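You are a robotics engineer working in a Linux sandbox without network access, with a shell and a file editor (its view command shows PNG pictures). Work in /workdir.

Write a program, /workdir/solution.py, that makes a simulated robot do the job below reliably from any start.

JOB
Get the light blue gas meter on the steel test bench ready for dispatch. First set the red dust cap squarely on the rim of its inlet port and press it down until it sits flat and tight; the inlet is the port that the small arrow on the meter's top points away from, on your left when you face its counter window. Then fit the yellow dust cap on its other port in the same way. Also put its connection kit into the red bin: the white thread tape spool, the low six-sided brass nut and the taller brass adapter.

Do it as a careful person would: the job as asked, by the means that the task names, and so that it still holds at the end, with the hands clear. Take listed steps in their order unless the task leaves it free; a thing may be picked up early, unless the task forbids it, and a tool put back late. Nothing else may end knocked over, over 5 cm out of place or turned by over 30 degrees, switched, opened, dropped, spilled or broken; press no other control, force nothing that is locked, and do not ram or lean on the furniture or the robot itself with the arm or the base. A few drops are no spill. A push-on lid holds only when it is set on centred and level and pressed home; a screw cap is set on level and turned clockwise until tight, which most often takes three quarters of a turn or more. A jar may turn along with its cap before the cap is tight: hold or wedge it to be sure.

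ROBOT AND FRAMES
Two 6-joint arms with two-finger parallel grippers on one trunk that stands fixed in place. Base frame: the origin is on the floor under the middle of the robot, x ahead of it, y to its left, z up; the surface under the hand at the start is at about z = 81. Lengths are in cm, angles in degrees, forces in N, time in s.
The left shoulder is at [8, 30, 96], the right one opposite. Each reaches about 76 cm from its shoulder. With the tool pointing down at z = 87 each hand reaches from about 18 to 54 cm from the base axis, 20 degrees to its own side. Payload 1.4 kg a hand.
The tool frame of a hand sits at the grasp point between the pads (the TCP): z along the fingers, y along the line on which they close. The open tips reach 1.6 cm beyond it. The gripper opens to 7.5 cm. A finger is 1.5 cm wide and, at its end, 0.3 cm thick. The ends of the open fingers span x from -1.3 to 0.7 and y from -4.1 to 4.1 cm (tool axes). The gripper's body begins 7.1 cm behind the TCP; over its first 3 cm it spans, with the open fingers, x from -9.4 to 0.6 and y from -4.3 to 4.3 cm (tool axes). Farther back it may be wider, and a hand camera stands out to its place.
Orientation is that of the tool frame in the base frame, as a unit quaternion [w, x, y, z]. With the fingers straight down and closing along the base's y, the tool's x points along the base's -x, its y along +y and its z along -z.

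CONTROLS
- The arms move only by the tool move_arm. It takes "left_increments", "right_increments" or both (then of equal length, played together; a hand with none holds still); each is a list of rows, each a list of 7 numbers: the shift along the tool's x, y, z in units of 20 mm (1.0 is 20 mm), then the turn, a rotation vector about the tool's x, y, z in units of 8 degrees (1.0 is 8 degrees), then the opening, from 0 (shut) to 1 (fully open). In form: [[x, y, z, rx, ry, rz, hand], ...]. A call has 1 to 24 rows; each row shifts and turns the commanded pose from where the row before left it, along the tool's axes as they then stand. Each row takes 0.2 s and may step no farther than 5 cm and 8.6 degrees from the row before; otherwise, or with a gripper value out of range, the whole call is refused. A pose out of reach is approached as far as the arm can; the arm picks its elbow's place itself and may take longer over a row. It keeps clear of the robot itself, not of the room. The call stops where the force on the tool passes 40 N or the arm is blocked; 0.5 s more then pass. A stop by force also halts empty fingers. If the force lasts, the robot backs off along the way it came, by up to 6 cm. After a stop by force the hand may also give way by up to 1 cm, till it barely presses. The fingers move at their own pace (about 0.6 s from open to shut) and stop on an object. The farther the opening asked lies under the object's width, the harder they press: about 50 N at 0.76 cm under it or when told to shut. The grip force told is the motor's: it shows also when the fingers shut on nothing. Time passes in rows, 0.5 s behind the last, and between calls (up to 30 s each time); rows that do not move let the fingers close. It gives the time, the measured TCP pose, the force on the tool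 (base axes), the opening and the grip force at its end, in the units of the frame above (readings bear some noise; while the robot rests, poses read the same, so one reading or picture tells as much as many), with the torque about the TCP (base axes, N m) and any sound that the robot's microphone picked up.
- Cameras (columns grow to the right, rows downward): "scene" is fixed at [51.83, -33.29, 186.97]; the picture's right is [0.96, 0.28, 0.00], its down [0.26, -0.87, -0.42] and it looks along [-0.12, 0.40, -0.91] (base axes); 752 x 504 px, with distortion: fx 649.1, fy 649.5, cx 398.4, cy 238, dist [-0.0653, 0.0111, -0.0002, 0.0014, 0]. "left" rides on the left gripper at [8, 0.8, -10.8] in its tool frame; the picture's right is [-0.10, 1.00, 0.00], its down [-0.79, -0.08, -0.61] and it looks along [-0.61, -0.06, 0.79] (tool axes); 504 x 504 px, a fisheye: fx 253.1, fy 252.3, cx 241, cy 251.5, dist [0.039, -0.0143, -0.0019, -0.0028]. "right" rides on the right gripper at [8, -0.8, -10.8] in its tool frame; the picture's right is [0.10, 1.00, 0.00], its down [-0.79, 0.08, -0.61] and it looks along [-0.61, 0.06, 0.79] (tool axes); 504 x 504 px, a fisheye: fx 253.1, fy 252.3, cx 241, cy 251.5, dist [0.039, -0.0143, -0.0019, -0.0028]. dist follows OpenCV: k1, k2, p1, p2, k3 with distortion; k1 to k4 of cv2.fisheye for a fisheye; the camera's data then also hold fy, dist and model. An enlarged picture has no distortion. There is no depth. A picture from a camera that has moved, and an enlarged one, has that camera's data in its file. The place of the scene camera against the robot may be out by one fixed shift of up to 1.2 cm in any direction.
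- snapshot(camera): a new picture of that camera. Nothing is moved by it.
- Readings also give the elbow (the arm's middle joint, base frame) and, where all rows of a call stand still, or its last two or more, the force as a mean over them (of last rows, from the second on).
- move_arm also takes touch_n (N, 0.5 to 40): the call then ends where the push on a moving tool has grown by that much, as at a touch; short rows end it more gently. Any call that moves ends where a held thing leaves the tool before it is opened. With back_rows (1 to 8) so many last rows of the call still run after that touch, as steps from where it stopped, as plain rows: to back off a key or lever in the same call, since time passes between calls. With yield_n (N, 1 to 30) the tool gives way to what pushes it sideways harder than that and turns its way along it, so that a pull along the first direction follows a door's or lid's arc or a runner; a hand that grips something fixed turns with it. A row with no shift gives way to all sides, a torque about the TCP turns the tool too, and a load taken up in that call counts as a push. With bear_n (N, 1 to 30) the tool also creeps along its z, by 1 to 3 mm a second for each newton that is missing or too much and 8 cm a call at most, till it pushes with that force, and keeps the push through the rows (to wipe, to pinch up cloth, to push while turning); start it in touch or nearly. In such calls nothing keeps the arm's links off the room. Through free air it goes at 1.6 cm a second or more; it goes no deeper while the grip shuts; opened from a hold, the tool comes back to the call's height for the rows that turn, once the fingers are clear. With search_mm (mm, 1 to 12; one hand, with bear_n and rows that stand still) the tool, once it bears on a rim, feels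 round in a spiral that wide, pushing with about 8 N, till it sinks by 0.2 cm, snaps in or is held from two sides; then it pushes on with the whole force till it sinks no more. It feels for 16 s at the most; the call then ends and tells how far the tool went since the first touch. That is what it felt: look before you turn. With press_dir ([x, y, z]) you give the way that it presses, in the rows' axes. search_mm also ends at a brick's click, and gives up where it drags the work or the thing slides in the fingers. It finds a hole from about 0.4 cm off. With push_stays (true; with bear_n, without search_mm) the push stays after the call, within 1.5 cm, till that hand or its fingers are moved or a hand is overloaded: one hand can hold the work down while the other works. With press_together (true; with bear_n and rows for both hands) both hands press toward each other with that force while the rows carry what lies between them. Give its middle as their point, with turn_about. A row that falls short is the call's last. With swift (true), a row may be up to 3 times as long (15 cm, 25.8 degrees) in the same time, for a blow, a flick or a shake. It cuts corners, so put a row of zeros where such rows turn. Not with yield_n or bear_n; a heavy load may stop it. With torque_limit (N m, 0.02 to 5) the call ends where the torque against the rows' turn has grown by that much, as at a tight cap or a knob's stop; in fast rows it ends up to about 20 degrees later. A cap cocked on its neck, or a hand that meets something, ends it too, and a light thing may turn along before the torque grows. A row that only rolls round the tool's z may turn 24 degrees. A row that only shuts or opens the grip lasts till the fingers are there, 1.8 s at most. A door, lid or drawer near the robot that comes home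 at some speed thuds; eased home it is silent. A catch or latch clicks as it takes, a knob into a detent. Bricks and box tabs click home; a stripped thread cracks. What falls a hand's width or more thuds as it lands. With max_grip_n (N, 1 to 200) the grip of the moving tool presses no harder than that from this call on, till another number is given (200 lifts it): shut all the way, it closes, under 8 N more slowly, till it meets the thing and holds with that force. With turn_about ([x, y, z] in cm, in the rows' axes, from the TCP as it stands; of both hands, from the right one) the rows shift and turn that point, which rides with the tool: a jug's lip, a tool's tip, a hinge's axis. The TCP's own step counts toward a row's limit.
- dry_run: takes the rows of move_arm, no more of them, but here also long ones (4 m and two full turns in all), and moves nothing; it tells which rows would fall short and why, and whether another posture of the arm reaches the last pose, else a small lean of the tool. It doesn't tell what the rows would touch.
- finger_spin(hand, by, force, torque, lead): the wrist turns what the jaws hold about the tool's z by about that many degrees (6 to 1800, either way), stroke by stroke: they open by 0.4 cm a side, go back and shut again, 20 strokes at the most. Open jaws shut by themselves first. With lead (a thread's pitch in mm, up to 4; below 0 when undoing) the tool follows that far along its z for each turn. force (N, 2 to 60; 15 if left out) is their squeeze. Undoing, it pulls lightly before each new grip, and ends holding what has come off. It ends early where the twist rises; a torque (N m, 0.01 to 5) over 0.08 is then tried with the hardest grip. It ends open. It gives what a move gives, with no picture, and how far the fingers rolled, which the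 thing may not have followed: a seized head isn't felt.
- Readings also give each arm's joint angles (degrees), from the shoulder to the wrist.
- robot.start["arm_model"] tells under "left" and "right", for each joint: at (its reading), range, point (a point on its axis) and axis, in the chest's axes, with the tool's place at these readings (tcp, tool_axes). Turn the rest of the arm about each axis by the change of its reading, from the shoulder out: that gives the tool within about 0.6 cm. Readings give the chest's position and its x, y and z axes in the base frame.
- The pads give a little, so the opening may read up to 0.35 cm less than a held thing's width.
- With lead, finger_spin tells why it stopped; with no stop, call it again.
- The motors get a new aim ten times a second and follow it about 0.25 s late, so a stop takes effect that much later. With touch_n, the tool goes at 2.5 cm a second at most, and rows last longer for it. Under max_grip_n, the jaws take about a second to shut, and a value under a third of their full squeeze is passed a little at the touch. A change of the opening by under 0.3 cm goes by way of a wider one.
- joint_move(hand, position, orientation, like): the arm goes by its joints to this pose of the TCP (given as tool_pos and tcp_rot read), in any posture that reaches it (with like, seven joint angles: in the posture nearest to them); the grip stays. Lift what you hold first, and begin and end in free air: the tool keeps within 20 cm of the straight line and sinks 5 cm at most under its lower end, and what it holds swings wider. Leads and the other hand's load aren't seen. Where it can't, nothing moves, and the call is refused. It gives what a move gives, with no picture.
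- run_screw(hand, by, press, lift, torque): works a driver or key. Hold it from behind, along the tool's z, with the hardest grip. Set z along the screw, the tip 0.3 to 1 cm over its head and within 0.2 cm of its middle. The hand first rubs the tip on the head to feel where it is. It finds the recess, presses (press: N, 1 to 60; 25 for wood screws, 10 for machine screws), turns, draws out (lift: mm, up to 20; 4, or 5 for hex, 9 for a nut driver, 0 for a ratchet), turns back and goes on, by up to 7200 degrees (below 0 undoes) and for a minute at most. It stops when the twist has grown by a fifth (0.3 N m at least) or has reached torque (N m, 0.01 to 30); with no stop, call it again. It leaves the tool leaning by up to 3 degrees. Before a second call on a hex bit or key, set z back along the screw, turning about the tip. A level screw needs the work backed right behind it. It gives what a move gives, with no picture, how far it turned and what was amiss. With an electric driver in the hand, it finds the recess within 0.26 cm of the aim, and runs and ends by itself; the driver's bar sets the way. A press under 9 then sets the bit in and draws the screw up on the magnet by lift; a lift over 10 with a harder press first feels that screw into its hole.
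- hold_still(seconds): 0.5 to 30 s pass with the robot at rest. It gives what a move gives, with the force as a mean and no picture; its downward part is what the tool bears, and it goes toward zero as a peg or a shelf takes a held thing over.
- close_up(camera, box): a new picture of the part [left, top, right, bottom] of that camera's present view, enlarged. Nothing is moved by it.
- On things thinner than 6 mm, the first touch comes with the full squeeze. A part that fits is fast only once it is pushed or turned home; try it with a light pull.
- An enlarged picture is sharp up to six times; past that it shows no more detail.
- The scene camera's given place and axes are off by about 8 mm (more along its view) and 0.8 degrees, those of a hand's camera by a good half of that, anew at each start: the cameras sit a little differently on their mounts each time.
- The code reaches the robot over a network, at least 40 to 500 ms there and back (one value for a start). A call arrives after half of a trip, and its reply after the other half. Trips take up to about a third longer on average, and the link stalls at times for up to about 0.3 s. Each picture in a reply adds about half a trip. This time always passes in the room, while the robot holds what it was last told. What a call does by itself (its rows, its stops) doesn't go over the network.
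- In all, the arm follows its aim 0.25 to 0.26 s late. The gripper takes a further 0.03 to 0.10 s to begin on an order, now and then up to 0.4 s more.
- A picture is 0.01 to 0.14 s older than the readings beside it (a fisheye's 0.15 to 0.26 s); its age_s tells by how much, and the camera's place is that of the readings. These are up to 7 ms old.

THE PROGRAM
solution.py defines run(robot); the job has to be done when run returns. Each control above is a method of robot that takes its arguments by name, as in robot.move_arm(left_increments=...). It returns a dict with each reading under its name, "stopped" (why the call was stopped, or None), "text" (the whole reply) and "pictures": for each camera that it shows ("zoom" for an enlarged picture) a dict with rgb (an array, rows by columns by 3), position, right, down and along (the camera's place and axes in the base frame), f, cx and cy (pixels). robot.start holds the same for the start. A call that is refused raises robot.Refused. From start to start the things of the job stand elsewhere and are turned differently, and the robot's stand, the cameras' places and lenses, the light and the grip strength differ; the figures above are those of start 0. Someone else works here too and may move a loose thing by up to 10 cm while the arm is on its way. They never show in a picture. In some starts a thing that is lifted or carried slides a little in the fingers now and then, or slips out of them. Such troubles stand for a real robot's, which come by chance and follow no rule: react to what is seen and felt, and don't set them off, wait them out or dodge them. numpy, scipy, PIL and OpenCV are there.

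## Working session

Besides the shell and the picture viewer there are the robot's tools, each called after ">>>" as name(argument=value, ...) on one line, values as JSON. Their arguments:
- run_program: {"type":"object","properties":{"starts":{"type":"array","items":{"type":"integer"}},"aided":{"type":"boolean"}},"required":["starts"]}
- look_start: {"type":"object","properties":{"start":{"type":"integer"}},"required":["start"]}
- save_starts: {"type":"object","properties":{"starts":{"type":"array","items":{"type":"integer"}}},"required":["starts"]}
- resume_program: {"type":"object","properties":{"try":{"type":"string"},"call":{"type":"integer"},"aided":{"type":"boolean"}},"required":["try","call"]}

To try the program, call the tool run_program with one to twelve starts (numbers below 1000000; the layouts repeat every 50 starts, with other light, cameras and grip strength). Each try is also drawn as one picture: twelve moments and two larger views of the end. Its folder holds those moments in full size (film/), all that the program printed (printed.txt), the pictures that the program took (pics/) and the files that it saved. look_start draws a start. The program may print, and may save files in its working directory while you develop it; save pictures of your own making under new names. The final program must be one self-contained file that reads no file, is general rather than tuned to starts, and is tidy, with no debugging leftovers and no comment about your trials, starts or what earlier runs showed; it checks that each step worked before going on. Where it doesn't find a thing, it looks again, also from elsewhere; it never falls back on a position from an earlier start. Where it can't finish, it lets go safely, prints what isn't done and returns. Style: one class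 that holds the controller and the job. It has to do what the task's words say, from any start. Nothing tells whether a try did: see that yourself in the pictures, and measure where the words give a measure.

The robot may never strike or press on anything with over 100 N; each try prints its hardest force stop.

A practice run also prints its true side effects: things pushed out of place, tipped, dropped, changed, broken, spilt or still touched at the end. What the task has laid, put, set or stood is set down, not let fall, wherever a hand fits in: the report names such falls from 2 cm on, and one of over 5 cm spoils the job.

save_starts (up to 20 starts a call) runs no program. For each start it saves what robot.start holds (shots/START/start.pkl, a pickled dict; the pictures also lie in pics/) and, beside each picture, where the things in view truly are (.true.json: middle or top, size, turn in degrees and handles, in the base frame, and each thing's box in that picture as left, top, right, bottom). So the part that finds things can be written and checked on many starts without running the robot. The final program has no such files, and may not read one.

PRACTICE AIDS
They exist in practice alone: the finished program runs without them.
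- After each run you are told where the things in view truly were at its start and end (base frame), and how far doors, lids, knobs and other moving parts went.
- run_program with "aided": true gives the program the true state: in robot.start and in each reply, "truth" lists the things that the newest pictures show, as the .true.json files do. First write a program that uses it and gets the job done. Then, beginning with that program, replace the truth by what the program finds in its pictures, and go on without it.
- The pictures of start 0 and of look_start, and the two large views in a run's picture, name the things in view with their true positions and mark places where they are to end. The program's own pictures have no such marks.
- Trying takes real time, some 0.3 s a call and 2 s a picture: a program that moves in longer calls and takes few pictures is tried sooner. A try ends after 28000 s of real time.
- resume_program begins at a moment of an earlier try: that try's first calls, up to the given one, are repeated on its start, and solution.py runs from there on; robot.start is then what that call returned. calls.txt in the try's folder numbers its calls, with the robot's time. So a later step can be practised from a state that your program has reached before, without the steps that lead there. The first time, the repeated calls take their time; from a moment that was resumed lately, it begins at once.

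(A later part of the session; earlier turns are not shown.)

```bash
cd /workdir
cut -c1-170 runs/016_start0/log.txt | head -230
```

```text
[8 10] mount left [ 0.02 -0.1   0.14] 8
[16 19] mount right [0.13 0.2  0.52] 8
[16 19] == survey meter bin red cap yellow cap tape nut adapter
[18 19]   fit#0 meter scene [ 50.6  -4.6 105.3] y16 ln [-0. -0.] sup 0.89 err [-1.   0.9 -0.2] ty16 tt0
[18 19]      arrow 0.58
[19 19]   fit#1 bin scene [57.9 15.9 83.2] y0 ln [ 0. -0.] sup 0.42 err [-1.1 -0.1  2.2] ty0 tt0
[20 19]   fit#2 bin scene [ 44.7 -21.   82. ] y-15 ln [-0. -0.] sup 0.11 err [-14.3 -37.    1. ] ty0 tt0
[21 19]   fit#3 bin scene [57.4 23.3 79. ] y-180 ln [-0. -0.] sup 0.35 err [-1.6  7.3 -2. ] ty0 tt0
[22 19]   fit#4 bin scene [60.1 20.8 78.7] y-84 ln [-0. -0.] sup 0.27 err [ 1.1  4.8 -2.3] ty0 tt0
[23 19]   fit#5 bin scene [57.6 12.3 85.9] y-0 ln [-0. -0.] sup 0.37 err [-1.4 -3.7  4.9] ty0 tt0
[23 19]      lip 0.50
[24 19]   fit#6 red cap scene [ 47.  -24.8  80.6] y0 ln [0. 0.] sup 0.82 err [-1.   1.2 -0.4] ty-90 tt0
[25 19]   fit#7 yellow cap scene [41.3 31.2 81.4] y-0 ln [ 0. -0.] sup 0.42 err [-6.7 57.2  0.4] ty-90 tt0
[26 19]   fit#8 yellow cap scene [51.3 35.4 81. ] y0 ln [-0.  0.] sup 0.32 err [ 3.3 61.4  0. ] ty-90 tt0
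[27 19]   fit#9 yellow cap scene [64.7 69.8 81.1] y0 ln [0. 0.] sup 0.16 err [16.7 95.8  0.1] ty-90 tt0
[28 19]   fit#10 yellow cap scene [69.  28.4 82.6] y-0 ln [ 0. -0.] sup 0.22 err [21.  54.4  1.6] ty-90 tt0
[29 19]   fit#11 yellow cap scene [49.2 69.6 81.4] y-0 ln [0. 0.] sup 0.13 err [ 1.2 95.6  0.4] ty-90 tt0
[30 19]   fit#12 tape scene [44.1 14.2 80.8] y0 ln [-0. -0.] sup 0.70 err [-1.   1.1 -0.2] ty47 tt0
[31 19]   fit#13 nut scene [41.2 32.2 80.6] y17 ln [-0. -0.] sup 0.69 err [-1.   1.3 -0.4] ty-73 tt0
[32 19]   fit#14 adapter scene [41.6 30.3 80.5] y17 ln [-0. -0.] sup 0.40 err [-10.7  -3.7  -0.5] ty-51 tt0
[33 19]   fit#15 adapter scene [51.3 34.4 82. ] y38 ln [-0.  0.] sup 0.81 err [-1.   0.4  1. ] ty-51 tt0
[34 40] travel r at [ 32.7 -32.  104.5] tilt 19 hd -0 op 7.5
[36 40]   fit#16 yellow cap hand [ 45.9 -32.7  81.8] y0 ln [1. 1.] sup 0.88 err [-0.1 -0.7  0.8] ty-90 tt0
[36 40]      skew [-0.6  1.1  0.2] -> [ 45.5  -32.45  81.53]
[37 46] travel r at [ 23.1 -47.1  99.4] tilt 1 hd -45 op 7.5
[37 46] == fit_cap red cap inlet
[37 46] == locate meter right
[39 55] travel r at [ 43.2  -8.3 117.4] tilt 47 hd 30 op 7.5
[40 55]   fit#17 meter hand [ 51.9  -5.2 106.1] y14 ln [-1. -0.] sup 0.79 err [0.3 0.3 0.5] ty16 tt0
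[40 55]      skew [-0.8  1.3 -1.1] -> [ 51.88  -5.2  106.09]
[40 55]      arrow 0.22
[40 55] == locate red cap
[42 63] travel r at [ 38.9 -26.9  96.2] tilt 32 hd 17 op 7.5
[43 63]   fit#18 yellow cap hand [ 45.6 -32.1  81.4] y0 ln [0. 0.] sup 0.88 err [-0.4 -0.1  0.4] ty-90 tt0
[43 63]      skew [-0.9  1.5 -1.1] -> [ 45.51 -32.12  81.38]
[44 63]   fit#19 red cap hand [ 47.6 -26.3  81.4] y0 ln [-0. -1.] sup 0.88 err [-0.4 -0.3  0.4] ty-90 tt0
[44 63]      skew [-0.8  1.2 -1.1] -> [ 47.63 -26.26  81.4 ]
[45 63] edge 39.98123239317347
[45 63] == fetch_cap right red cap right
[45 63] == pick right red cap
[45 63]   best red cap score 1.89 [ 47.23 -26.66  83.26] [0. 0. 1.]
[46 69] travel r at [ 47.  -26.6  89.3] tilt 37 hd 45 op 6.93
[47 69]   fit#21 red cap hand [ 47.8 -26.4  81.3] y-0 ln [ 0. -1.] sup 0.80 err [-0.2 -0.4  0.3] ty-90 tt0
[47 69]      skew [-0.7  0.8 -1.2] -> [ 47.81 -26.37  81.28]
[47 69]   best red cap score 1.89 [ 47.41 -26.77  83.15] [0. 0. 1.]
[51 74]   creep 4 r at [ 47.3 -26.7  86. ] tilt 38 hd 45 op 6.93 miss [-0.07  0.04 -0.15] lead [-0.4 -0.4 -0.4  0.  -0.5 -0.3]
[54 77]   creep 3 r at [ 47.4 -26.7  83.1] tilt 38 hd 45 op 6.93 miss [-0.03  0.04 -0.08] lead [-0.1 -0.4 -0.2 -0.3 -0.1 -0. ]
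[55 79] fingers r at [ 47.5 -26.8  83.1] tilt 38 hd 45 op 4.17
[56 81]   creep 1 r at [ 47.4 -26.8  88.8] tilt 38 hd 45 op 4.17 miss [-0.11 -0.02 -0.38] lead [-0.  -0.6 -1.   1.  -0.1 -0.1]
[56 81] == seat right inlet
[56 81] == locate meter right
[58 90] travel r at [ 44.6  -8.8 117.2] tilt 47 hd 28 op 4.16
[59 90]   fit#22 meter hand [ 51.8  -5.3 106. ] y15 ln [-0.  0.] sup 0.81 err [0.2 0.2 0.5] ty16 tt0
[59 90]      skew [-0.7  1.  -1.2] -> [ 51.75  -5.27 106.  ]
[59 90]      arrow 0.27
[60 90]   fit#23 red cap hand [ 45.7  -8.2 115.5] y27 ln [-4.  8.] sup 0.75 err [0.2 0.3 1. ] ty-104 tt9
[60 90]   grip [0.5  0.   2.08] [-0.63  0.01 -0.77]
[60 90]   best inlet score 2.00 [ 44.7   -7.48 111.86] [-0.26 -0.15  1.  ]
[61 94] travel r at [ 44.2  -8.1 114.6] tilt 39 hd 31 op 4.16
[62 94]   fit#24 port hand [ 45.4  -7.  106. ] y15 ln [-0. -0.] sup 0.67 err [0.1 0.2 0.4] ty16 tt0
[62 94]      skew [-0.6  0.9 -1.2] -> [ 45.41  -7.02 105.99]
[65 99]   creep 3 r at [ 44.7  -7.4 112.1] tilt 39 hd 32 op 4.16 miss [-0.    0.08  0.02] lead [-0.2 -0.3 -0.6  0.2 -0.3 -0.1]
[66 99]   fit#25 red cap hand [ 45.6  -7.  110.1] y30 ln [-0.  0.] sup 0.73 err [0.2 0.1 0.5] ty-101 tt1
[66 99]   grip [ 0.49 -0.    2.1 ] [-0.63  0.02 -0.77]
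[67 99]   fit#26 port hand [ 45.4  -7.2 106.1] y15 ln [-1.  1.] sup 0.60 err [0.1 0.  0.5] ty16 tt0
[67 99]      skew [-0.4  1.2 -1.4] -> [ 45.41  -7.28 106.08]
[75 108]   creep 8 r at [ 44.7  -7.6 111.8] tilt 39 hd 32 op 4.16 miss [0.05 0.11 0.1 ] lead [-0.   0.5 -0.2  0.2 -0.3 -0. ]
[78 111]   creep 3 r at [ 44.7  -7.6 111.3] tilt 40 hd 31 op 4.16 miss [0.08 0.12 0.56] lead [-0.2  1.2  0.6  1.8  0.1 -0.1]
[81 114]   creep 3 r at [ 44.7  -7.6 111.2] tilt 40 hd 31 op 4.16 miss [0.25 0.24 0.5 ] lead [-0.2  1.9  1.4  3.1 -0.3 -0.2]
[84 116]   creep 3 r at [ 44.4  -7.7 110.3] tilt 38 hd 32 op 4.16 miss [ 0.14  0.22 -0.41] lead [ 0.  -1.   0.8  2.8  0.1 -0.2]
[84 116]   creep 0 r at [ 44.4  -7.7 110.3] tilt 38 hd 32 op 4.16 miss [0.   0.   0.19] lead [ 0.  -1.   0.8  2.8  0.1 -0.2]
[85 118] fingers r at [ 43.7  -8.1 109.8] tilt 36 hd 31 op 5.56
[86 122]   creep 1 r at [ 43.7  -8.2 114.8] tilt 36 hd 31 op 5.56 miss [ 0.01 -0.03 -0.04] lead [-0.   0.6 -0.8  0.9 -0.1 -0.2]
[86 122] == press right red cap inlet
[86 122]   best red cap score 2.00 [ 44.85  -7.46 111.67] [-0.26 -0.14  1.  ]
[87 123] travel r at [ 43.9  -8.1 115.5] tilt 37 hd 30 op 0.86
[88 123]   fit#27 red cap hand [ 45.4  -7.1 108.2] y-0 ln [-0.  1.] sup 0.76 err [0.1 0.3 0.4] ty-98 tt0
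[88 123]      skew [-0.4  1.7 -1.4] -> [ 45.39  -7.09 108.16]
[88 123]   best red cap score 2.00 [ 44.99  -7.32 111.43] [-0.26 -0.14  1.  ]
      heard: snap
[94 131]   creep 6 r at [ 45.1  -7.3 111.8] tilt 38 hd 30 op 0.86 miss [ 0.09  0.02 -0.05] lead [-0.1  0.5 -1.   0.5  0.2 -0. ]
[96 133]   creep 2 r at [ 45.1  -7.3 111.4] tilt 38 hd 30 op 0.86 miss [0.1  0.05 0.25] lead [-0.1  0.2  0.   1.  -0.5 -0.3]
[98 141]   creep 1 r at [ 44.   -7.9 115.4] tilt 37 hd 30 op 0.86 miss [-0.05 -0.02  0.05] lead [ 0.2 -0.1  0.9 -0.4  0.3  0.2]
[98 141] == fit_cap yellow cap outlet
[98 141] == locate meter right
[99 144] travel r at [ 44.5  -8.7 117.2] tilt 46 hd 28 op 0.86
[100 144]   fit#28 meter hand [ 51.9  -5.6 105.9] y15 ln [ 0. -0.] sup 0.77 err [ 0.3 -0.1  0.3] ty16 tt0
[100 144]      skew [-0.4  1.5 -1.4] -> [ 51.88  -5.59 105.91]
[100 144]      arrow 0.07
[100 144] == locate yellow cap
[102 152] travel r at [ 41.5 -31.3  93.9] tilt 25 hd -3 op 0.86
[103 152]   fit#29 yellow cap hand [ 45.6 -32.3  81.5] y-0 ln [ 1. -0.] sup 0.90 err [-0.4 -0.3  0.5] ty-90 tt0
[103 152]      skew [-0.9  1.5 -1.7] -> [ 45.61 -32.14  81.51]
[103 152] == fetch_cap right yellow cap right
[103 152] == pick right yellow cap
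[103 152]   best yellow cap score 1.99 [ 44.9  -32.14  83.16] [0. 0. 1.]
[104 157] travel r at [ 45. -32.  89.] tilt 54 hd 0 op 6.87
[105 157]   fit#30 yellow cap hand [ 45.8 -32.1  81.5] y-0 ln [-0.  0.] sup 0.74 err [-0.2 -0.1  0.5] ty-90 tt0
[105 157]      skew [-1.   1.5 -2.1] -> [ 45.75 -32.14  81.49]
[105 157]   best yellow cap score 1.99 [ 45.04 -32.14  83.14] [0. 0. 1.]
[106 160]   creep 1 r at [ 44.9 -32.2  86.1] tilt 55 hd 0 op 6.87 miss [-0.1  -0.1  -0.01] lead [ 0.2  0.6  0.4 -0.7  0.5  0.4]
[107 162]   creep 1 r at [ 45.1 -32.2  83.2] tilt 55 hd -0 op 6.87 miss [ 0.05 -0.07  0.04] lead [ 0.3  0.5  0.4 -0.5  0.5  0.4]
[108 163] fingers r at [ 45.1 -32.3  83.2] tilt 55 hd -0 op 4.18
[109 166]   creep 1 r at [ 45.1 -32.1  89.1] tilt 55 hd -0 op 4.18 miss [ 0.05  0.18 -0.14] lead [ 0.  -0.8 -0.3  0.4  0.1  0.1]
[109 166] == seat right outlet
[109 166] == locate meter right
[111 175] travel r at [ 44.8  -9.6 117.7] tilt 47 hd 28 op 4.18
[112 175]   fit#31 meter hand [ 51.6  -5.2 105.9] y16 ln [-0. -0.] sup 0.79 err [0.1 0.3 0.3] ty16 tt0
[112 175]      skew [-1.   1.5 -2.2] -> [ 51.66  -5.19 105.88]
[112 175]      arrow 0.01
[113 175]   fit#32 yellow cap hand [ 45.2  -9.4 115.9] y26 ln [ 4. -7.] sup 0.64 err [-0.2  0.2  0.8] ty-62 tt8
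[113 175]   grip [ 1.13 -0.01  1.46] [-0.84  0.02 -0.54]
[113 175]   best outlet score 1.92 [ 57.49  -3.84 111.56] [-0.64 -0.64  1.  ]
[114 182] travel r at [ 55.6  -5.3 114.5] tilt 56 hd 47 op 4.18
[115 182]   fit#33 port hand [ 57.9  -3.8 106.1] y16 ln [ 1. -1.] sup 0.76 err [ 0.1 -0.1  0.5] ty16 tt0
[115 182]      skew [-1.   1.  -2.1] -> [ 57.94  -3.76 106.09]
[121 189]   creep 6 r at [ 57.6  -4.1 111.8] tilt 56 hd 47 op 4.18 miss [ 0.03  0.06 -0.13] lead [ 0.1  0.1  0.4 -0.2 -0.1 -0.4]
[122 189]   fit#34 yellow cap hand [ 58.1  -3.6 110. ] y45 ln [-0. -1.] sup 0.70 err [-0.1  0.3  0.6] ty-43 tt1
[122 189]   grip [ 1.1  -0.01  1.52] [-0.84  0.02 -0.55]
[123 189]   fit#35 port hand [ 57.8  -3.4 106.1] y16 ln [ 0. -0.] sup 0.55 err [0.  0.2 0.6] ty16 tt0
[123 189]      skew [-1.   0.8 -2.1] -> [ 57.82  -3.43 106.14]
[131 199]   creep 8 r at [ 57.4  -4.  110.9] tilt 55 hd 47 op 4.18 miss [-0.03 -0.14 -0.74] lead [-0.1  0.2  0.8 -0.9 -0.3  0. ]
[133 201]   creep 2 r at [ 57.3  -3.8 110.6] tilt 56 hd 47 op 4.18 miss [-0.07  0.03 -0.06] lead [ 0.1 -1.2  0.2 -2.5 -0.5  0. ]
[135 203]   creep 2 r at [ 57.3  -3.8 110.1] tilt 55 hd 47 op 4.18 miss [-0.02  0.    0.11] lead [ 0.1 -0.   2.9 -3.  -0.5  0. ]
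[136 205] fingers r at [ 57.5  -3.7 109.7] tilt 55 hd 47 op 5.59
[137 207]   creep 1 r at [ 54.4  -6.6 114.8] tilt 55 hd 47 op 5.59 miss [0.04 0.26 0.12] lead [-0.4 -1.3  0.9 -0.2 -0.3 -0.3]
[137 207] == press right yellow cap outlet
[137 207]   best yellow cap score 1.97 [ 57.08  -4.04 111.43] [-0.66 -0.61  1.  ]
[138 208] travel r at [ 54.4  -6.6 115.8] tilt 55 hd 45 op 0.82
[139 208]   fit#36 yellow cap hand [ 57.7  -3.5 108.3] y-0 ln [-0.  0.] sup 0.71 err [-0.1  0.3  0.5] ty-37 tt0
[139 208]      skew [-1.1  1.1 -2.1] -> [ 57.71  -3.52 108.32]
[139 208]   best yellow cap score 1.97 [ 57.05  -4.18 111.37] [-0.66 -0.61  1.  ]
      heard: snap
[145 216]   creep 6 r at [ 56.8  -4.3 112.9] tilt 56 hd 45 op 0.82 miss [-0.2  -0.12  1.1 ] lead [ 0.1 -0.9  2.4 -1.7  0.1  0.1]
[147 218]   creep 2 r at [ 57.   -4.  111.3] tilt 56 hd 45 op 0.82 miss [-0.02  0.2   0.25] lead [-0.1 -0.3  1.6  0.7 -0.2  0.2]
[149 225]   creep 1 r at [ 54.5  -6.1 114.9] tilt 55 hd 45 op 0.82 miss [ 0.24  0.33 -0.41] lead [-0.5 -0.9 -0.6  1.  -0.7 -0.6]
[149 225] == locate meter left
[151 234] travel r at [ 23.3 -47.   99. ] tilt 2 hd -43 op 0.82
[153 244] travel l at [ 45.   -1.  119.3] tilt 55 hd -38 op 7.48
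[154 244]   fit#37 meter hand [ 51.5  -5.6 103.9] y16 ln [ 1. -2.] sup 0.83 err [-0.1 -0.1 -1.7] ty16 tt0
[154 244]      skew [-0.8 -0.8  1.1] -> [ 51.84  -5.42 104.04]
[154 244]      arrow 0.46
[154 244] == stow tape
[154 244] == locate bin left
[155 250] travel l at [53.  17.4 99. ] tilt 20 hd -14 op 7.48
[156 250]   fit#38 bin hand [58.1 16.3 81. ] y-0 ln [-1. -0.] sup 0.69 err [-0.9  0.3  0. ] ty0 tt0
[156 250]      lip 0.50
[156 250] == locate tape
[158 259] travel l at [39.8 15.2 93. ] tilt 25 hd -23 op 7.48
[159 259]   fit#39 tape hand [44.4 13.2 80.3] y-0 ln [ 0. -2.] sup 0.79 err [-0.7  0.1 -0.7] ty47 tt0
[159 259]      skew [-1.9 -2.2  0.2] -> [44.74 13.35 80.47]
[159 259] == pick left tape
[159 259]   best tape score 1.98 [44.35 13.38 82.4 ] [0. 0. 1.]
[160 264] travel l at [44.  13.4 88.5] tilt 22 hd -5 op 7.48
[161 264]   fit#40 tape hand [44.8 13.5 80.6] y0 ln [-1. -1.] sup 0.72 err [-0.3  0.4 -0.4] ty47 tt0
[161 264]      skew [-1.6 -2.8  0.1] -> [44.87 13.42 80.63]
[161 264]   best tape score 1.98 [44.47 13.42 82.55] [0. 0. 1.]
[163 268]   creep 2 l at [44.4 13.5 85.4] tilt 23 hd 0 op 7.48 miss [-0.07  0.1  -0.1 ] lead [ 0.1  1.  -0.6 -0.1  0.5 -0.1]
[165 270]   creep 2 l at [44.4 13.4 82.4] tilt 23 hd -0 op 7.48 miss [-0.03  0.02 -0.14] lead [ 0.1 -0.4 -0.4 -0.   0.3 -0.2]
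[166 271] fingers l at [44.6 13.4 82.5] tilt 23 hd -0 op 5.28
[167 273]   creep 1 l at [44.5 13.5 88.2] tilt 23 hd -0 op 5.28 miss [-0.11  0.1  -0.29] lead [ 0.1 -0.5 -0.9  0.6  0.2 -0.1]
[167 273] == locate bin left
[168 279] travel l at [ 53.3  16.1 101.1] tilt 27 hd -14 op 5.28
[169 279]   fit#41 bin hand [58.8 16.5 81.1] y1 ln [-1.  2.] sup 0.68 err [-0.2  0.5  0.1] ty0 tt0
[169 279]      lip 0.50
[169 279]   best bin score 0.60 [58.55 15.04 84.05] [-0.3  0.   1. ]
[170 284] travel l at [55.5 15.2 94.5] tilt 23 hd 0 op 5.28
[171 284]   fit#42 bin hand [58.7 16.3 80.7] y1 ln [-1.  1.] sup 0.52 err [-0.3  0.3 -0.3] ty0 tt0
[171 284]      lip 0.50
[171 284]   best bin score 0.65 [58.45 14.84 82.97] [-0.3  0.   1. ]
[171 284] == put left
[172 288]   creep 1 l at [55.6 14.8 92.1] tilt 23 hd 0 op 5.28 miss [-0.18  0.01  0.09] lead [ 0.3  0.6 -1.4  0.6  0.6  0.5]
[174 291]   creep 2 l at [57.6 14.7 85.7] tilt 23 hd 0 op 5.28 miss [ 0.07 -0.11 -0.24] lead [ 0.   1.4 -1.8  0.6  0.  -0. ]
[177 295]   creep 3 l at [58.7 14.8 82.9] tilt 24 hd 0 op 5.28 miss [ 0.24 -0.08  0.2 ] lead [-0.3  2.2 -1.1  1.8  0.2 -0.4]
[178 296] fingers l at [58.7 14.8 82.8] tilt 24 hd 1 op 6.18
[179 300]   creep 1 l at [54.9 15.  93. ] tilt 22 hd 1 op 6.19 miss [-0.51  0.16 -0.01] lead [ 0.2 -0.1 -2.1  1.3  0.3  0.1]
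[179 300] == locate bin left
[180 302] travel l at [51.5 16.9 98.2] tilt 25 hd -15 op 6.19
[181 302]   fit#43 bin hand [58.7 16.5 81. ] y1 ln [0. 2.] sup 0.75 err [-0.3  0.3 -0. ] ty0 tt0
[181 302]      lip 0.50
[182 302]   fit#44 tape hand [59.  14.8 81.2] y-0 ln [ 0. -1.] sup 0.33 err [-0.2  0.3 -0.2] ty48 tt0
[182 302] == survey tape
[184 312] travel l at [23.2 47.2 98.8] tilt 3 hd 45 op 6.19
[186 312]   fit#45 tape scene [58.2 15.7 81. ] y-0 ln [-0. -0.] sup 0.44 err [-1.   1.2 -0.4] ty48 tt0
[187 312]   fit#46 tape scene [58.6  7.3 81.4] y-0 ln [ 0. -0.] sup 0.17 err [-0.6 -7.2 -0. ] ty48 tt0
[188 312]   fit#47 tape scene [42.1  1.9 83.5] y-0 ln [-0.  0.] sup 0.32 err [-17.1 -12.6   2.1] ty48 tt0
[189 312]   fit#48 tape scene [41.  31.5 81.1] y0 ln [-0. -0.] sup 0.19 err [-18.2  17.   -0.3] ty48 tt0
[190 312]   fit#49 tape scene [78.1 47.9 81.2] y0 ln [-0. -0.] sup 0.39 err [18.9 33.4 -0.2] ty48 tt0
[191 321] travel l at [ 32.6  32.  104.5] tilt 22 hd 1 op 6.19
[193 321]   fit#50 tape hand [56.3 33.6 79.7] y-0 ln [ 0. -1.] sup 0.21 err [-2.9 19.1 -1.7] ty48 tt0
[194 321]   fit#51 tape hand [74.4 25.1 78. ] y-0 ln [ 1. -0.] sup 0.23 err [15.2 10.6 -3.4] ty48 tt0
[195 321]   fit#52 tape hand [44.4 30.1 77.4] y-0 ln [-0.  1.] sup 0.33 err [-14.8  15.6  -4. ] ty48 tt0
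[196 321]   fit#53 tape hand [86.8 21.8 79.9] y0 ln [0. 0.] sup 0.18 err [27.6  7.3 -1.5] ty48 tt0
[197 321]   fit#54 tape hand [38.7 41.8 78.5] y-0 ln [-1.  0.] sup 0.19 err [-20.5  27.3  -2.9] ty48 tt0
[198 333] travel l at [ 34.   12.  120.2] tilt 48 hd -19 op 6.19
[200 333]   fit#55 tape hand [59.3 15.1 80.3] y0 ln [-0. -1.] sup 0.23 err [ 0.1  0.6 -1.1] ty48 tt0
[201 333]   fit#56 tape hand [75.3  4.  79.1] y-0 ln [ 0. -1.] sup 0.17 err [ 16.1 -10.5  -2.3] ty48 tt0
[202 333]   fit#57 tape hand [75.1 29.4 77.9] y-0 ln [-1.  0.] sup 0.20 err [15.9 14.9 -3.5] ty48 tt0
[204 344] travel l at [ 33.7  45.9 105.4] tilt 24 hd 11 op 6.19
[206 344]   fit#58 tape hand [77.7 23.1 77.4] y-0 ln [ 0. -1.] sup 0.25 err [18.5  8.6 -4. ] ty48 tt0
[207 344]   fit#59 tape hand [54.4 32.  80.5] y-0 ln [ 0. -0.] sup 0.21 err [-4.8 17.5 -0.9] ty48 tt0
[208 344]   fit#60 tape hand [44.8 28.3 77.5] y-0 ln [ 1. -1.] sup 0.30 err [-14.4  13.8  -3.9] ty48 tt0
[209 344]   fit#61 tape hand [88.3 19.  80.6] y-0 ln [-0.  0.] sup 0.17 err [29.1  4.5 -0.8] ty48 tt0
[210 344]   fit#62 tape hand [84.8 46.5 79.9] y0 ln [-3. -1.] sup 0.29 err [25.6 32.  -1.5] ty48 tt0
[211 353] travel l at [23.1 47.1 98.8] tilt 3 hd 44 op 6.19
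[212 357] travel r at [ 32.8 -31.9 104.5] tilt 18 hd 2 op 0.82
[214 357]   fit#63 tape hand [71.2 30.  80.1] y-0 ln [ 1. -0.] sup 0.22 err [12.  15.5 -1.3] ty48 tt0
[215 357]   fit#64 tape hand [66.9 -9.8 82.7] y-0 ln [ 1. -0.] sup 0.13 err [  7.7 -24.3   1.3] ty48 tt0
[216 357]   fit#65 tape hand [ 76.5 -29.2  79.5] y-0 ln [-0.  0.] sup 0.22 err [ 17.3 -43.7  -1.9] ty48 tt0
[217 357]   fit#66 tape hand [ 68.7 -41.5  81.8] y0 ln [-0. -2.] sup 0.28 err [  9.5 -56.    0.4] ty48 tt0
[218 357]   fit#67 tape hand [ 66.9 -50.4  83.3] y0 ln [-0. -1.] sup 0.37 err [  7.7 -64.9   1.9] ty48 tt0
[219 368] travel r at [ 34.  -11.9 119.9] tilt 44 hd 22 op 0.82
[221 368]   fit#68 tape hand [ 63.6 -21.4  80.5] y-0 ln [ 1. -0.] sup 0.20 err [  4.4 -35.9  -0.9] ty48 tt0
[222 368]   fit#69 tape hand [79.  47.5 82.5] y0 ln [-0. -0.] sup 0.31 err [19.8 33.   1.1] ty48 tt0
[223 368]   fit#70 tape hand [40.7 65.6 82.2] y-0 ln [ 0. -0.] sup 0.12 err [-18.5  51.1   0.8] ty48 tt0
[225 379] travel r at [ 33.9 -46.  105.3] tilt 19 hd -8 op 0.82
[227 379]   fit#71 tape hand [58.2  8.9 79.7] y0 ln [-0. -2.] sup 0.21 err [-1.  -5.6 -1.7] ty48 tt0
[228 379]   fit#72 tape hand [69.6 -9.7 80.6] y-0 ln [-1.  0.] sup 0.10 err [ 10.4 -24.2  -0.8] ty48 tt0
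[229 379]   fit#73 tape hand [ 62.6 -26.   79.8] y0 ln [ 0. -0.] sup 0.17 err [  3.4 -40.5  -1.6] ty48 tt0
[230 379]   fit#74 tape hand [ 75.5 -29.1  79.3] y-0 ln [-1.  0.] sup 0.24 err [ 16.3 -43.6  -2.1] ty48 tt0
[231 379]   fit#75 tape hand [ 70.9 -42.2  79.4] y0 ln [0. 1.] sup 0.26 err [ 11.7 -56.7  -2. ] ty48 tt0
[232 388] travel r at [ 23.3 -47.2  99. ] tilt 2 hd -42 op 0.82
[232 388] == stow nut
[232 388] == locate bin left
[234 396] travel l at [51.4 17.3 99.2] tilt 26 hd -14 op 6.19
[235 396]   fit#76 bin hand [58.7 16.4 81. ] y1 ln [-0.  2.] sup 0.72 err [-0.3  0.2 -0. ] ty0 tt0
[235 396]      lip 0.50
[235 396] == locate nut
[237 404] travel l at [36.8 30.4 92.9] tilt 26 hd 3 op 6.19
[238 404]   fit#77 adapter hand [51.7 33.9 80.8] y39 ln [ 1. -1.] sup 0.74 err [-0.6 -0.1 -0.2] ty-51 tt0
```

View /workdir/runs/016_start2/film.png

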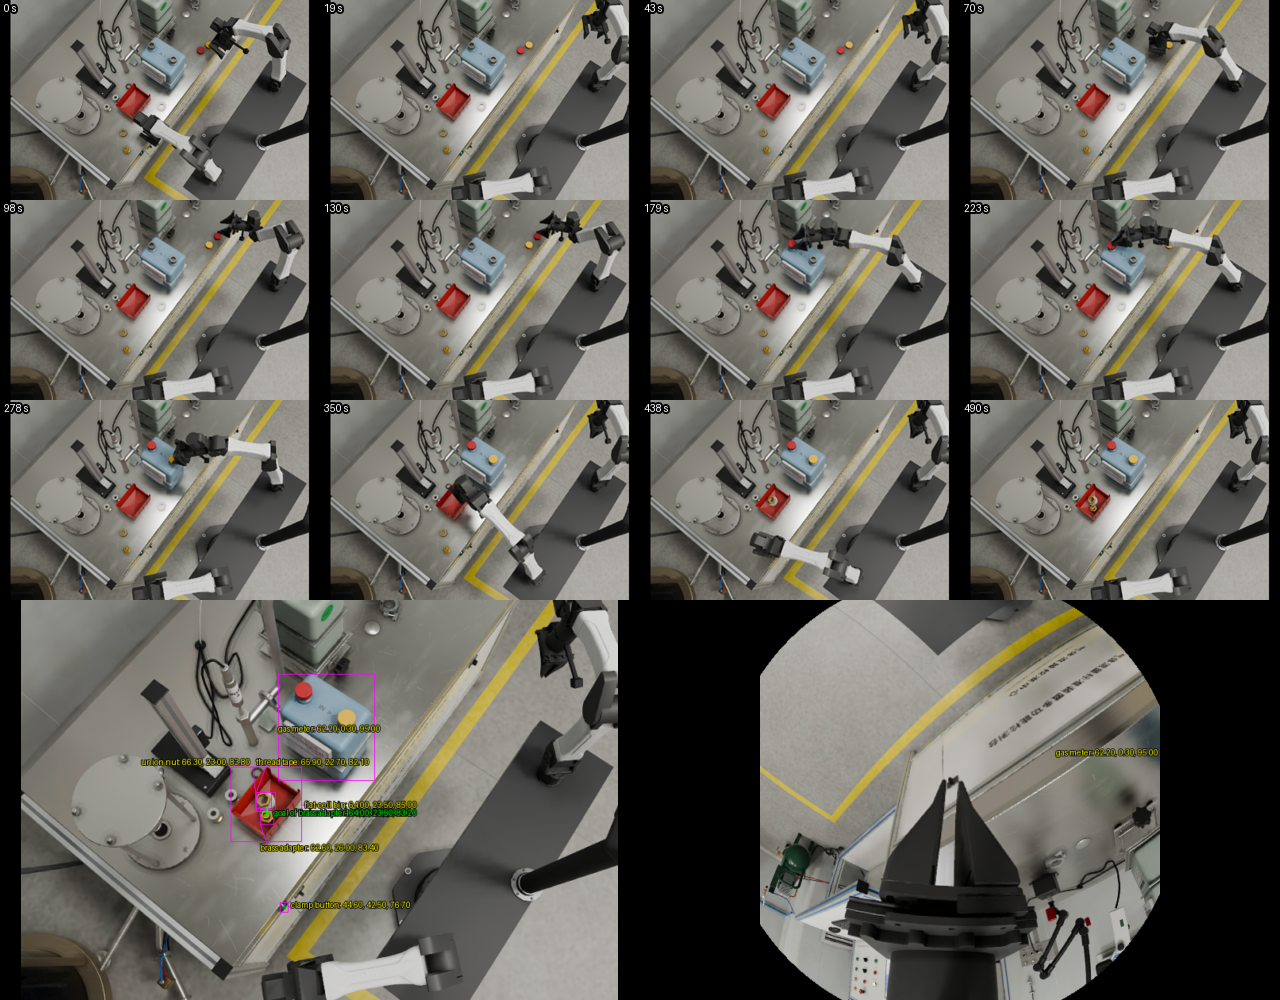

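```bash
cd /workdir; cut -c1-170 runs/016_start0/log.txt | sed -n '231,400p' | grep -v -e skew -e ' lip'; sed -n '88,99p;139,150p' runs/016_start0/calls.txt | cut -c1-250
```

```text
[239 404]   fit#78 nut hand [42.5 30.8 80.3] y17 ln [1. 0.] sup 0.76 err [ 0.3 -0.1 -0.7] ty-73 tt0
[239 404] == pick left nut
[239 404]   best nut score 1.92 [42.08 30.81 82.34] [0. 0. 1.]
[240 410] travel l at [41.5 30.6 88.4] tilt 22 hd 15 op 6.48
[241 410]   fit#79 nut hand [42.1 30.9 80.6] y17 ln [-1.  1.] sup 0.64 err [-0.1  0.  -0.4] ty-73 tt0
[241 410]   fit#80 yellow cap hand [43.  31.  79.8] y0 ln [-0. -2.] sup 0.35 err [-14.8  34.8 -28. ] ty-37 tt0
[241 410]   fit#81 adapter hand [40.3 30.4 81. ] y17 ln [-0.  1.] sup 0.27 err [-12.   -3.6   0. ] ty-51 tt0
[241 410]   best nut score 1.93 [41.7  30.73 82.62] [0. 0. 1.]
[242 415]   creep 1 l at [41.5 30.7 85.4] tilt 22 hd 15 op 6.48 miss [-0.16 -0.05 -0.18] lead [ 0.2  0.8  0.2 -0.3  0.4  0.1]
[246 418]   creep 4 l at [41.7 30.8 82.6] tilt 23 hd 15 op 6.48 miss [-0.04  0.04 -0.06] lead [ 0.1 -0.4 -0.7  0.  -0.2 -0.1]
[247 420] fingers l at [41.7 30.8 82.6] tilt 23 hd 15 op 4.29
[248 422]   creep 1 l at [41.4 30.8 88.4] tilt 22 hd 15 op 4.29 miss [-0.23  0.07 -0.2 ] lead [ 0.3 -0.2 -1.4  0.7  0.1  0.1]
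[248 422] == locate bin left
[250 430] travel l at [ 54.   16.8 100.9] tilt 26 hd -14 op 3.76
[251 430]   fit#82 bin hand [58.7 16.4 81.2] y1 ln [-1.  2.] sup 0.75 err [-0.3  0.2  0.2] ty0 tt0
[251 430]   best bin score -0.02 [58.59 14.97 85.67] [-0.56  0.21  1.  ]
[252 434] travel l at [52.6 17.2 94.8] tilt 21 hd -19 op 3.76
[253 434]   fit#83 bin hand [58.6 16.5 81.1] y0 ln [0. 2.] sup 0.62 err [-0.4  0.3  0.1] ty0 tt0
[253 434]   best bin score -0.02 [58.53 15.05 85.6 ] [-0.56  0.21  1.  ]
[253 434] == put left
[256 438]   creep 3 l at [53.  17.1 93.8] tilt 21 hd -20 op 3.76 miss [-0.42  0.23 -0.81] lead [ 0.  -0.2 -2.8  1.  -0.  -0.4]
[259 442]   creep 3 l at [56.6 15.7 88.2] tilt 22 hd -20 op 3.76 miss [-0.24  0.03 -0.42] lead [ 0.4 -0.3 -2.   1.  -0.1  0.1]
[262 446]   creep 3 l at [58.6 15.2 84.6] tilt 22 hd -19 op 3.76 miss [ 0.03  0.18 -0.68] lead [ 0.2  0.9 -1.  -0.2  0.1 -0.1]
[263 448] fingers l at [58.7 15.1 84.6] tilt 23 hd -19 op 4.67
[264 451]   creep 1 l at [52.4 17.3 95.2] tilt 22 hd -20 op 4.67 miss [-0.49  0.16 -0.44] lead [-0.2  0.4 -1.9  1.3 -0.5 -0.3]
[264 451] == locate bin left
[265 453] travel l at [51.3 17.3 98.7] tilt 26 hd -14 op 4.67
[266 453]   fit#84 bin hand [58.6 16.5 81. ] y1 ln [-1.  2.] sup 0.74 err [-0.4  0.3  0. ] ty0 tt0
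[267 453]   fit#85 nut hand [59.8 14.2 82.2] y7 ln [ 1. -1.] sup 0.59 err [ 0.1  0.  -0.7] ty-83 tt0
[267 453]   fit#86 yellow cap hand [60.4 14.2 81.7] y-0 ln [ 0. -1.] sup 0.39 err [  2.6  18.  -26.1] ty-37 tt0
[267 453]   fit#87 adapter hand [60.3 14.  81.4] y7 ln [ 1. -1.] sup 0.31 err [  8.  -20.    0.4] ty-51 tt0
[267 453] == stow adapter
[267 453] == locate bin left
[268 458] travel l at [51.3 17.3 98.7] tilt 26 hd -14 op 4.67
[269 458]   fit#88 bin hand [58.7 16.7 80.9] y1 ln [-1.  2.] sup 0.72 err [-0.3  0.5 -0.1] ty0 tt0
[269 458] == locate adapter
[270 464] travel l at [47.2 32.3 93.8] tilt 25 hd 5 op 4.67
[271 464]   fit#89 adapter hand [52.  34.1 80.8] y39 ln [-1. -0.] sup 0.78 err [-0.3  0.1 -0.2] ty-51 tt0
[271 464] == pick left adapter
[271 464]   best adapter score 1.99 [51.38 33.9  85.03] [0. 0. 1.]
[272 469] travel l at [51.2 33.8 90.6] tilt 50 hd 10 op 4.77
[273 469]   fit#90 adapter hand [52.3 34.1 80.3] y39 ln [-0. -1.] sup 0.74 err [-0.   0.1 -0.7] ty-51 tt0
[273 469]   best adapter score 1.99 [51.66 33.97 84.52] [0. 0. 1.]
[275 473]   creep 2 l at [51.6 33.9 87.4] tilt 50 hd 10 op 4.77 miss [-0.1  -0.07 -0.1 ] lead [-0.2  0.9 -0.5 -0.  -0.1 -0.5]
[281 479]   creep 6 l at [51.3 34.  84.3] tilt 50 hd 10 op 4.77 miss [-0.35  0.04 -0.22] lead [ 0.2  0.4 -0.6  0.6 -0.1 -0.2]
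[282 481] fingers l at [51.2 33.9 84.2] tilt 50 hd 10 op 2.03
[283 483]   creep 1 l at [50.6 33.9 89.8] tilt 48 hd 10 op 2.03 miss [-0.65  0.03 -0.47] lead [ 0.1 -0.2 -1.4 -0.2 -0.3 -0.2]
[283 483] == locate bin left
[285 492] travel l at [ 53.7  16.9 100.5] tilt 27 hd -14 op 2.03
[286 492]   fit#91 bin hand [58.9 16.5 81. ] y3 ln [-3.  2.] sup 0.60 err [-0.1  0.3  0. ] ty0 tt0
[286 492]   best bin score 0.34 [60.19 19.6  86.73] [0. 0. 1.]
[287 496] travel l at [59.5 19.7 96.6] tilt 49 hd 47 op 2.03
[288 496]   fit#92 bin hand [58.6 16.9 80.4] y-1 ln [ 1. -0.] sup 0.69 err [-0.4  0.7 -0.6] ty0 tt0
[288 496]   best bin score 0.35 [60.01 19.99 86.17] [0. 0. 1.]
[288 496] == put left
[291 502]   creep 3 l at [60.1 20.  95.3] tilt 50 hd 42 op 2.03 miss [0.06 0.04 0.16] lead [-0.3 -0.3 -1.7 -0.3 -0.  -0.3]
[294 506]   creep 3 l at [60.  20.  89.2] tilt 50 hd 42 op 2.03 miss [ 0.02 -0.04  0.08] lead [-0.2 -0.4 -1.4 -0.6  0.4 -0.5]
[297 510]   creep 3 l at [59.9 20.1 85.6] tilt 50 hd 41 op 2.03 miss [-0.1   0.07 -0.25] lead [-0.1 -0.4 -1.6  0.1  0.2 -0.1]
[298 511] fingers l at [60.3 19.9 86.1] tilt 50 hd 42 op 2.91
[299 514]   creep 1 l at [59.8 19.9 96. ] tilt 50 hd 42 op 2.91 miss [-0.17 -0.08 -0.2 ] lead [ 0.   0.5 -2.9  1.7  0.2 -0.1]
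[299 514] == locate bin left
[300 518] travel l at [ 53.8  16.6 100.4] tilt 27 hd -14 op 2.91
[301 518]   fit#93 bin hand [58.9 16.5 81.1] y1 ln [1. 2.] sup 0.72 err [-0.1  0.3  0.1] ty0 tt0
[302 518]   fit#94 adapter hand [60.9 20.4 81.3] y7 ln [0. 0.] sup 0.79 err [-0.1  0.4 -0.1] ty-23 tt0
[304 529] travel l at [23.  46.9 98.9] tilt 4 hd 45 op 2.91
The meter is capped and its kit is in the bin.
88 123.4 s close_up
89 126.7 s move_arm
90 127.5 s move_arm
91 128.4 s move_arm
92 129.3 s move_arm
93 130.2 s move_arm
94 131.0 s move_arm
95 132.1 s move_arm
96 133.0 s move_arm
97 138.2 s move_arm
98 140.9 s move_arm
99 143.5 s move_arm
139 208.7 s close_up
140 211.1 s move_arm
141 212.0 s move_arm
142 212.8 s move_arm
143 213.7 s move_arm
144 214.6 s move_arm
145 215.5 s move_arm
146 217.0 s move_arm
147 217.9 s move_arm
148 223.1 s move_arm
149 225.0 s move_arm
150 230.5 s move_arm
```

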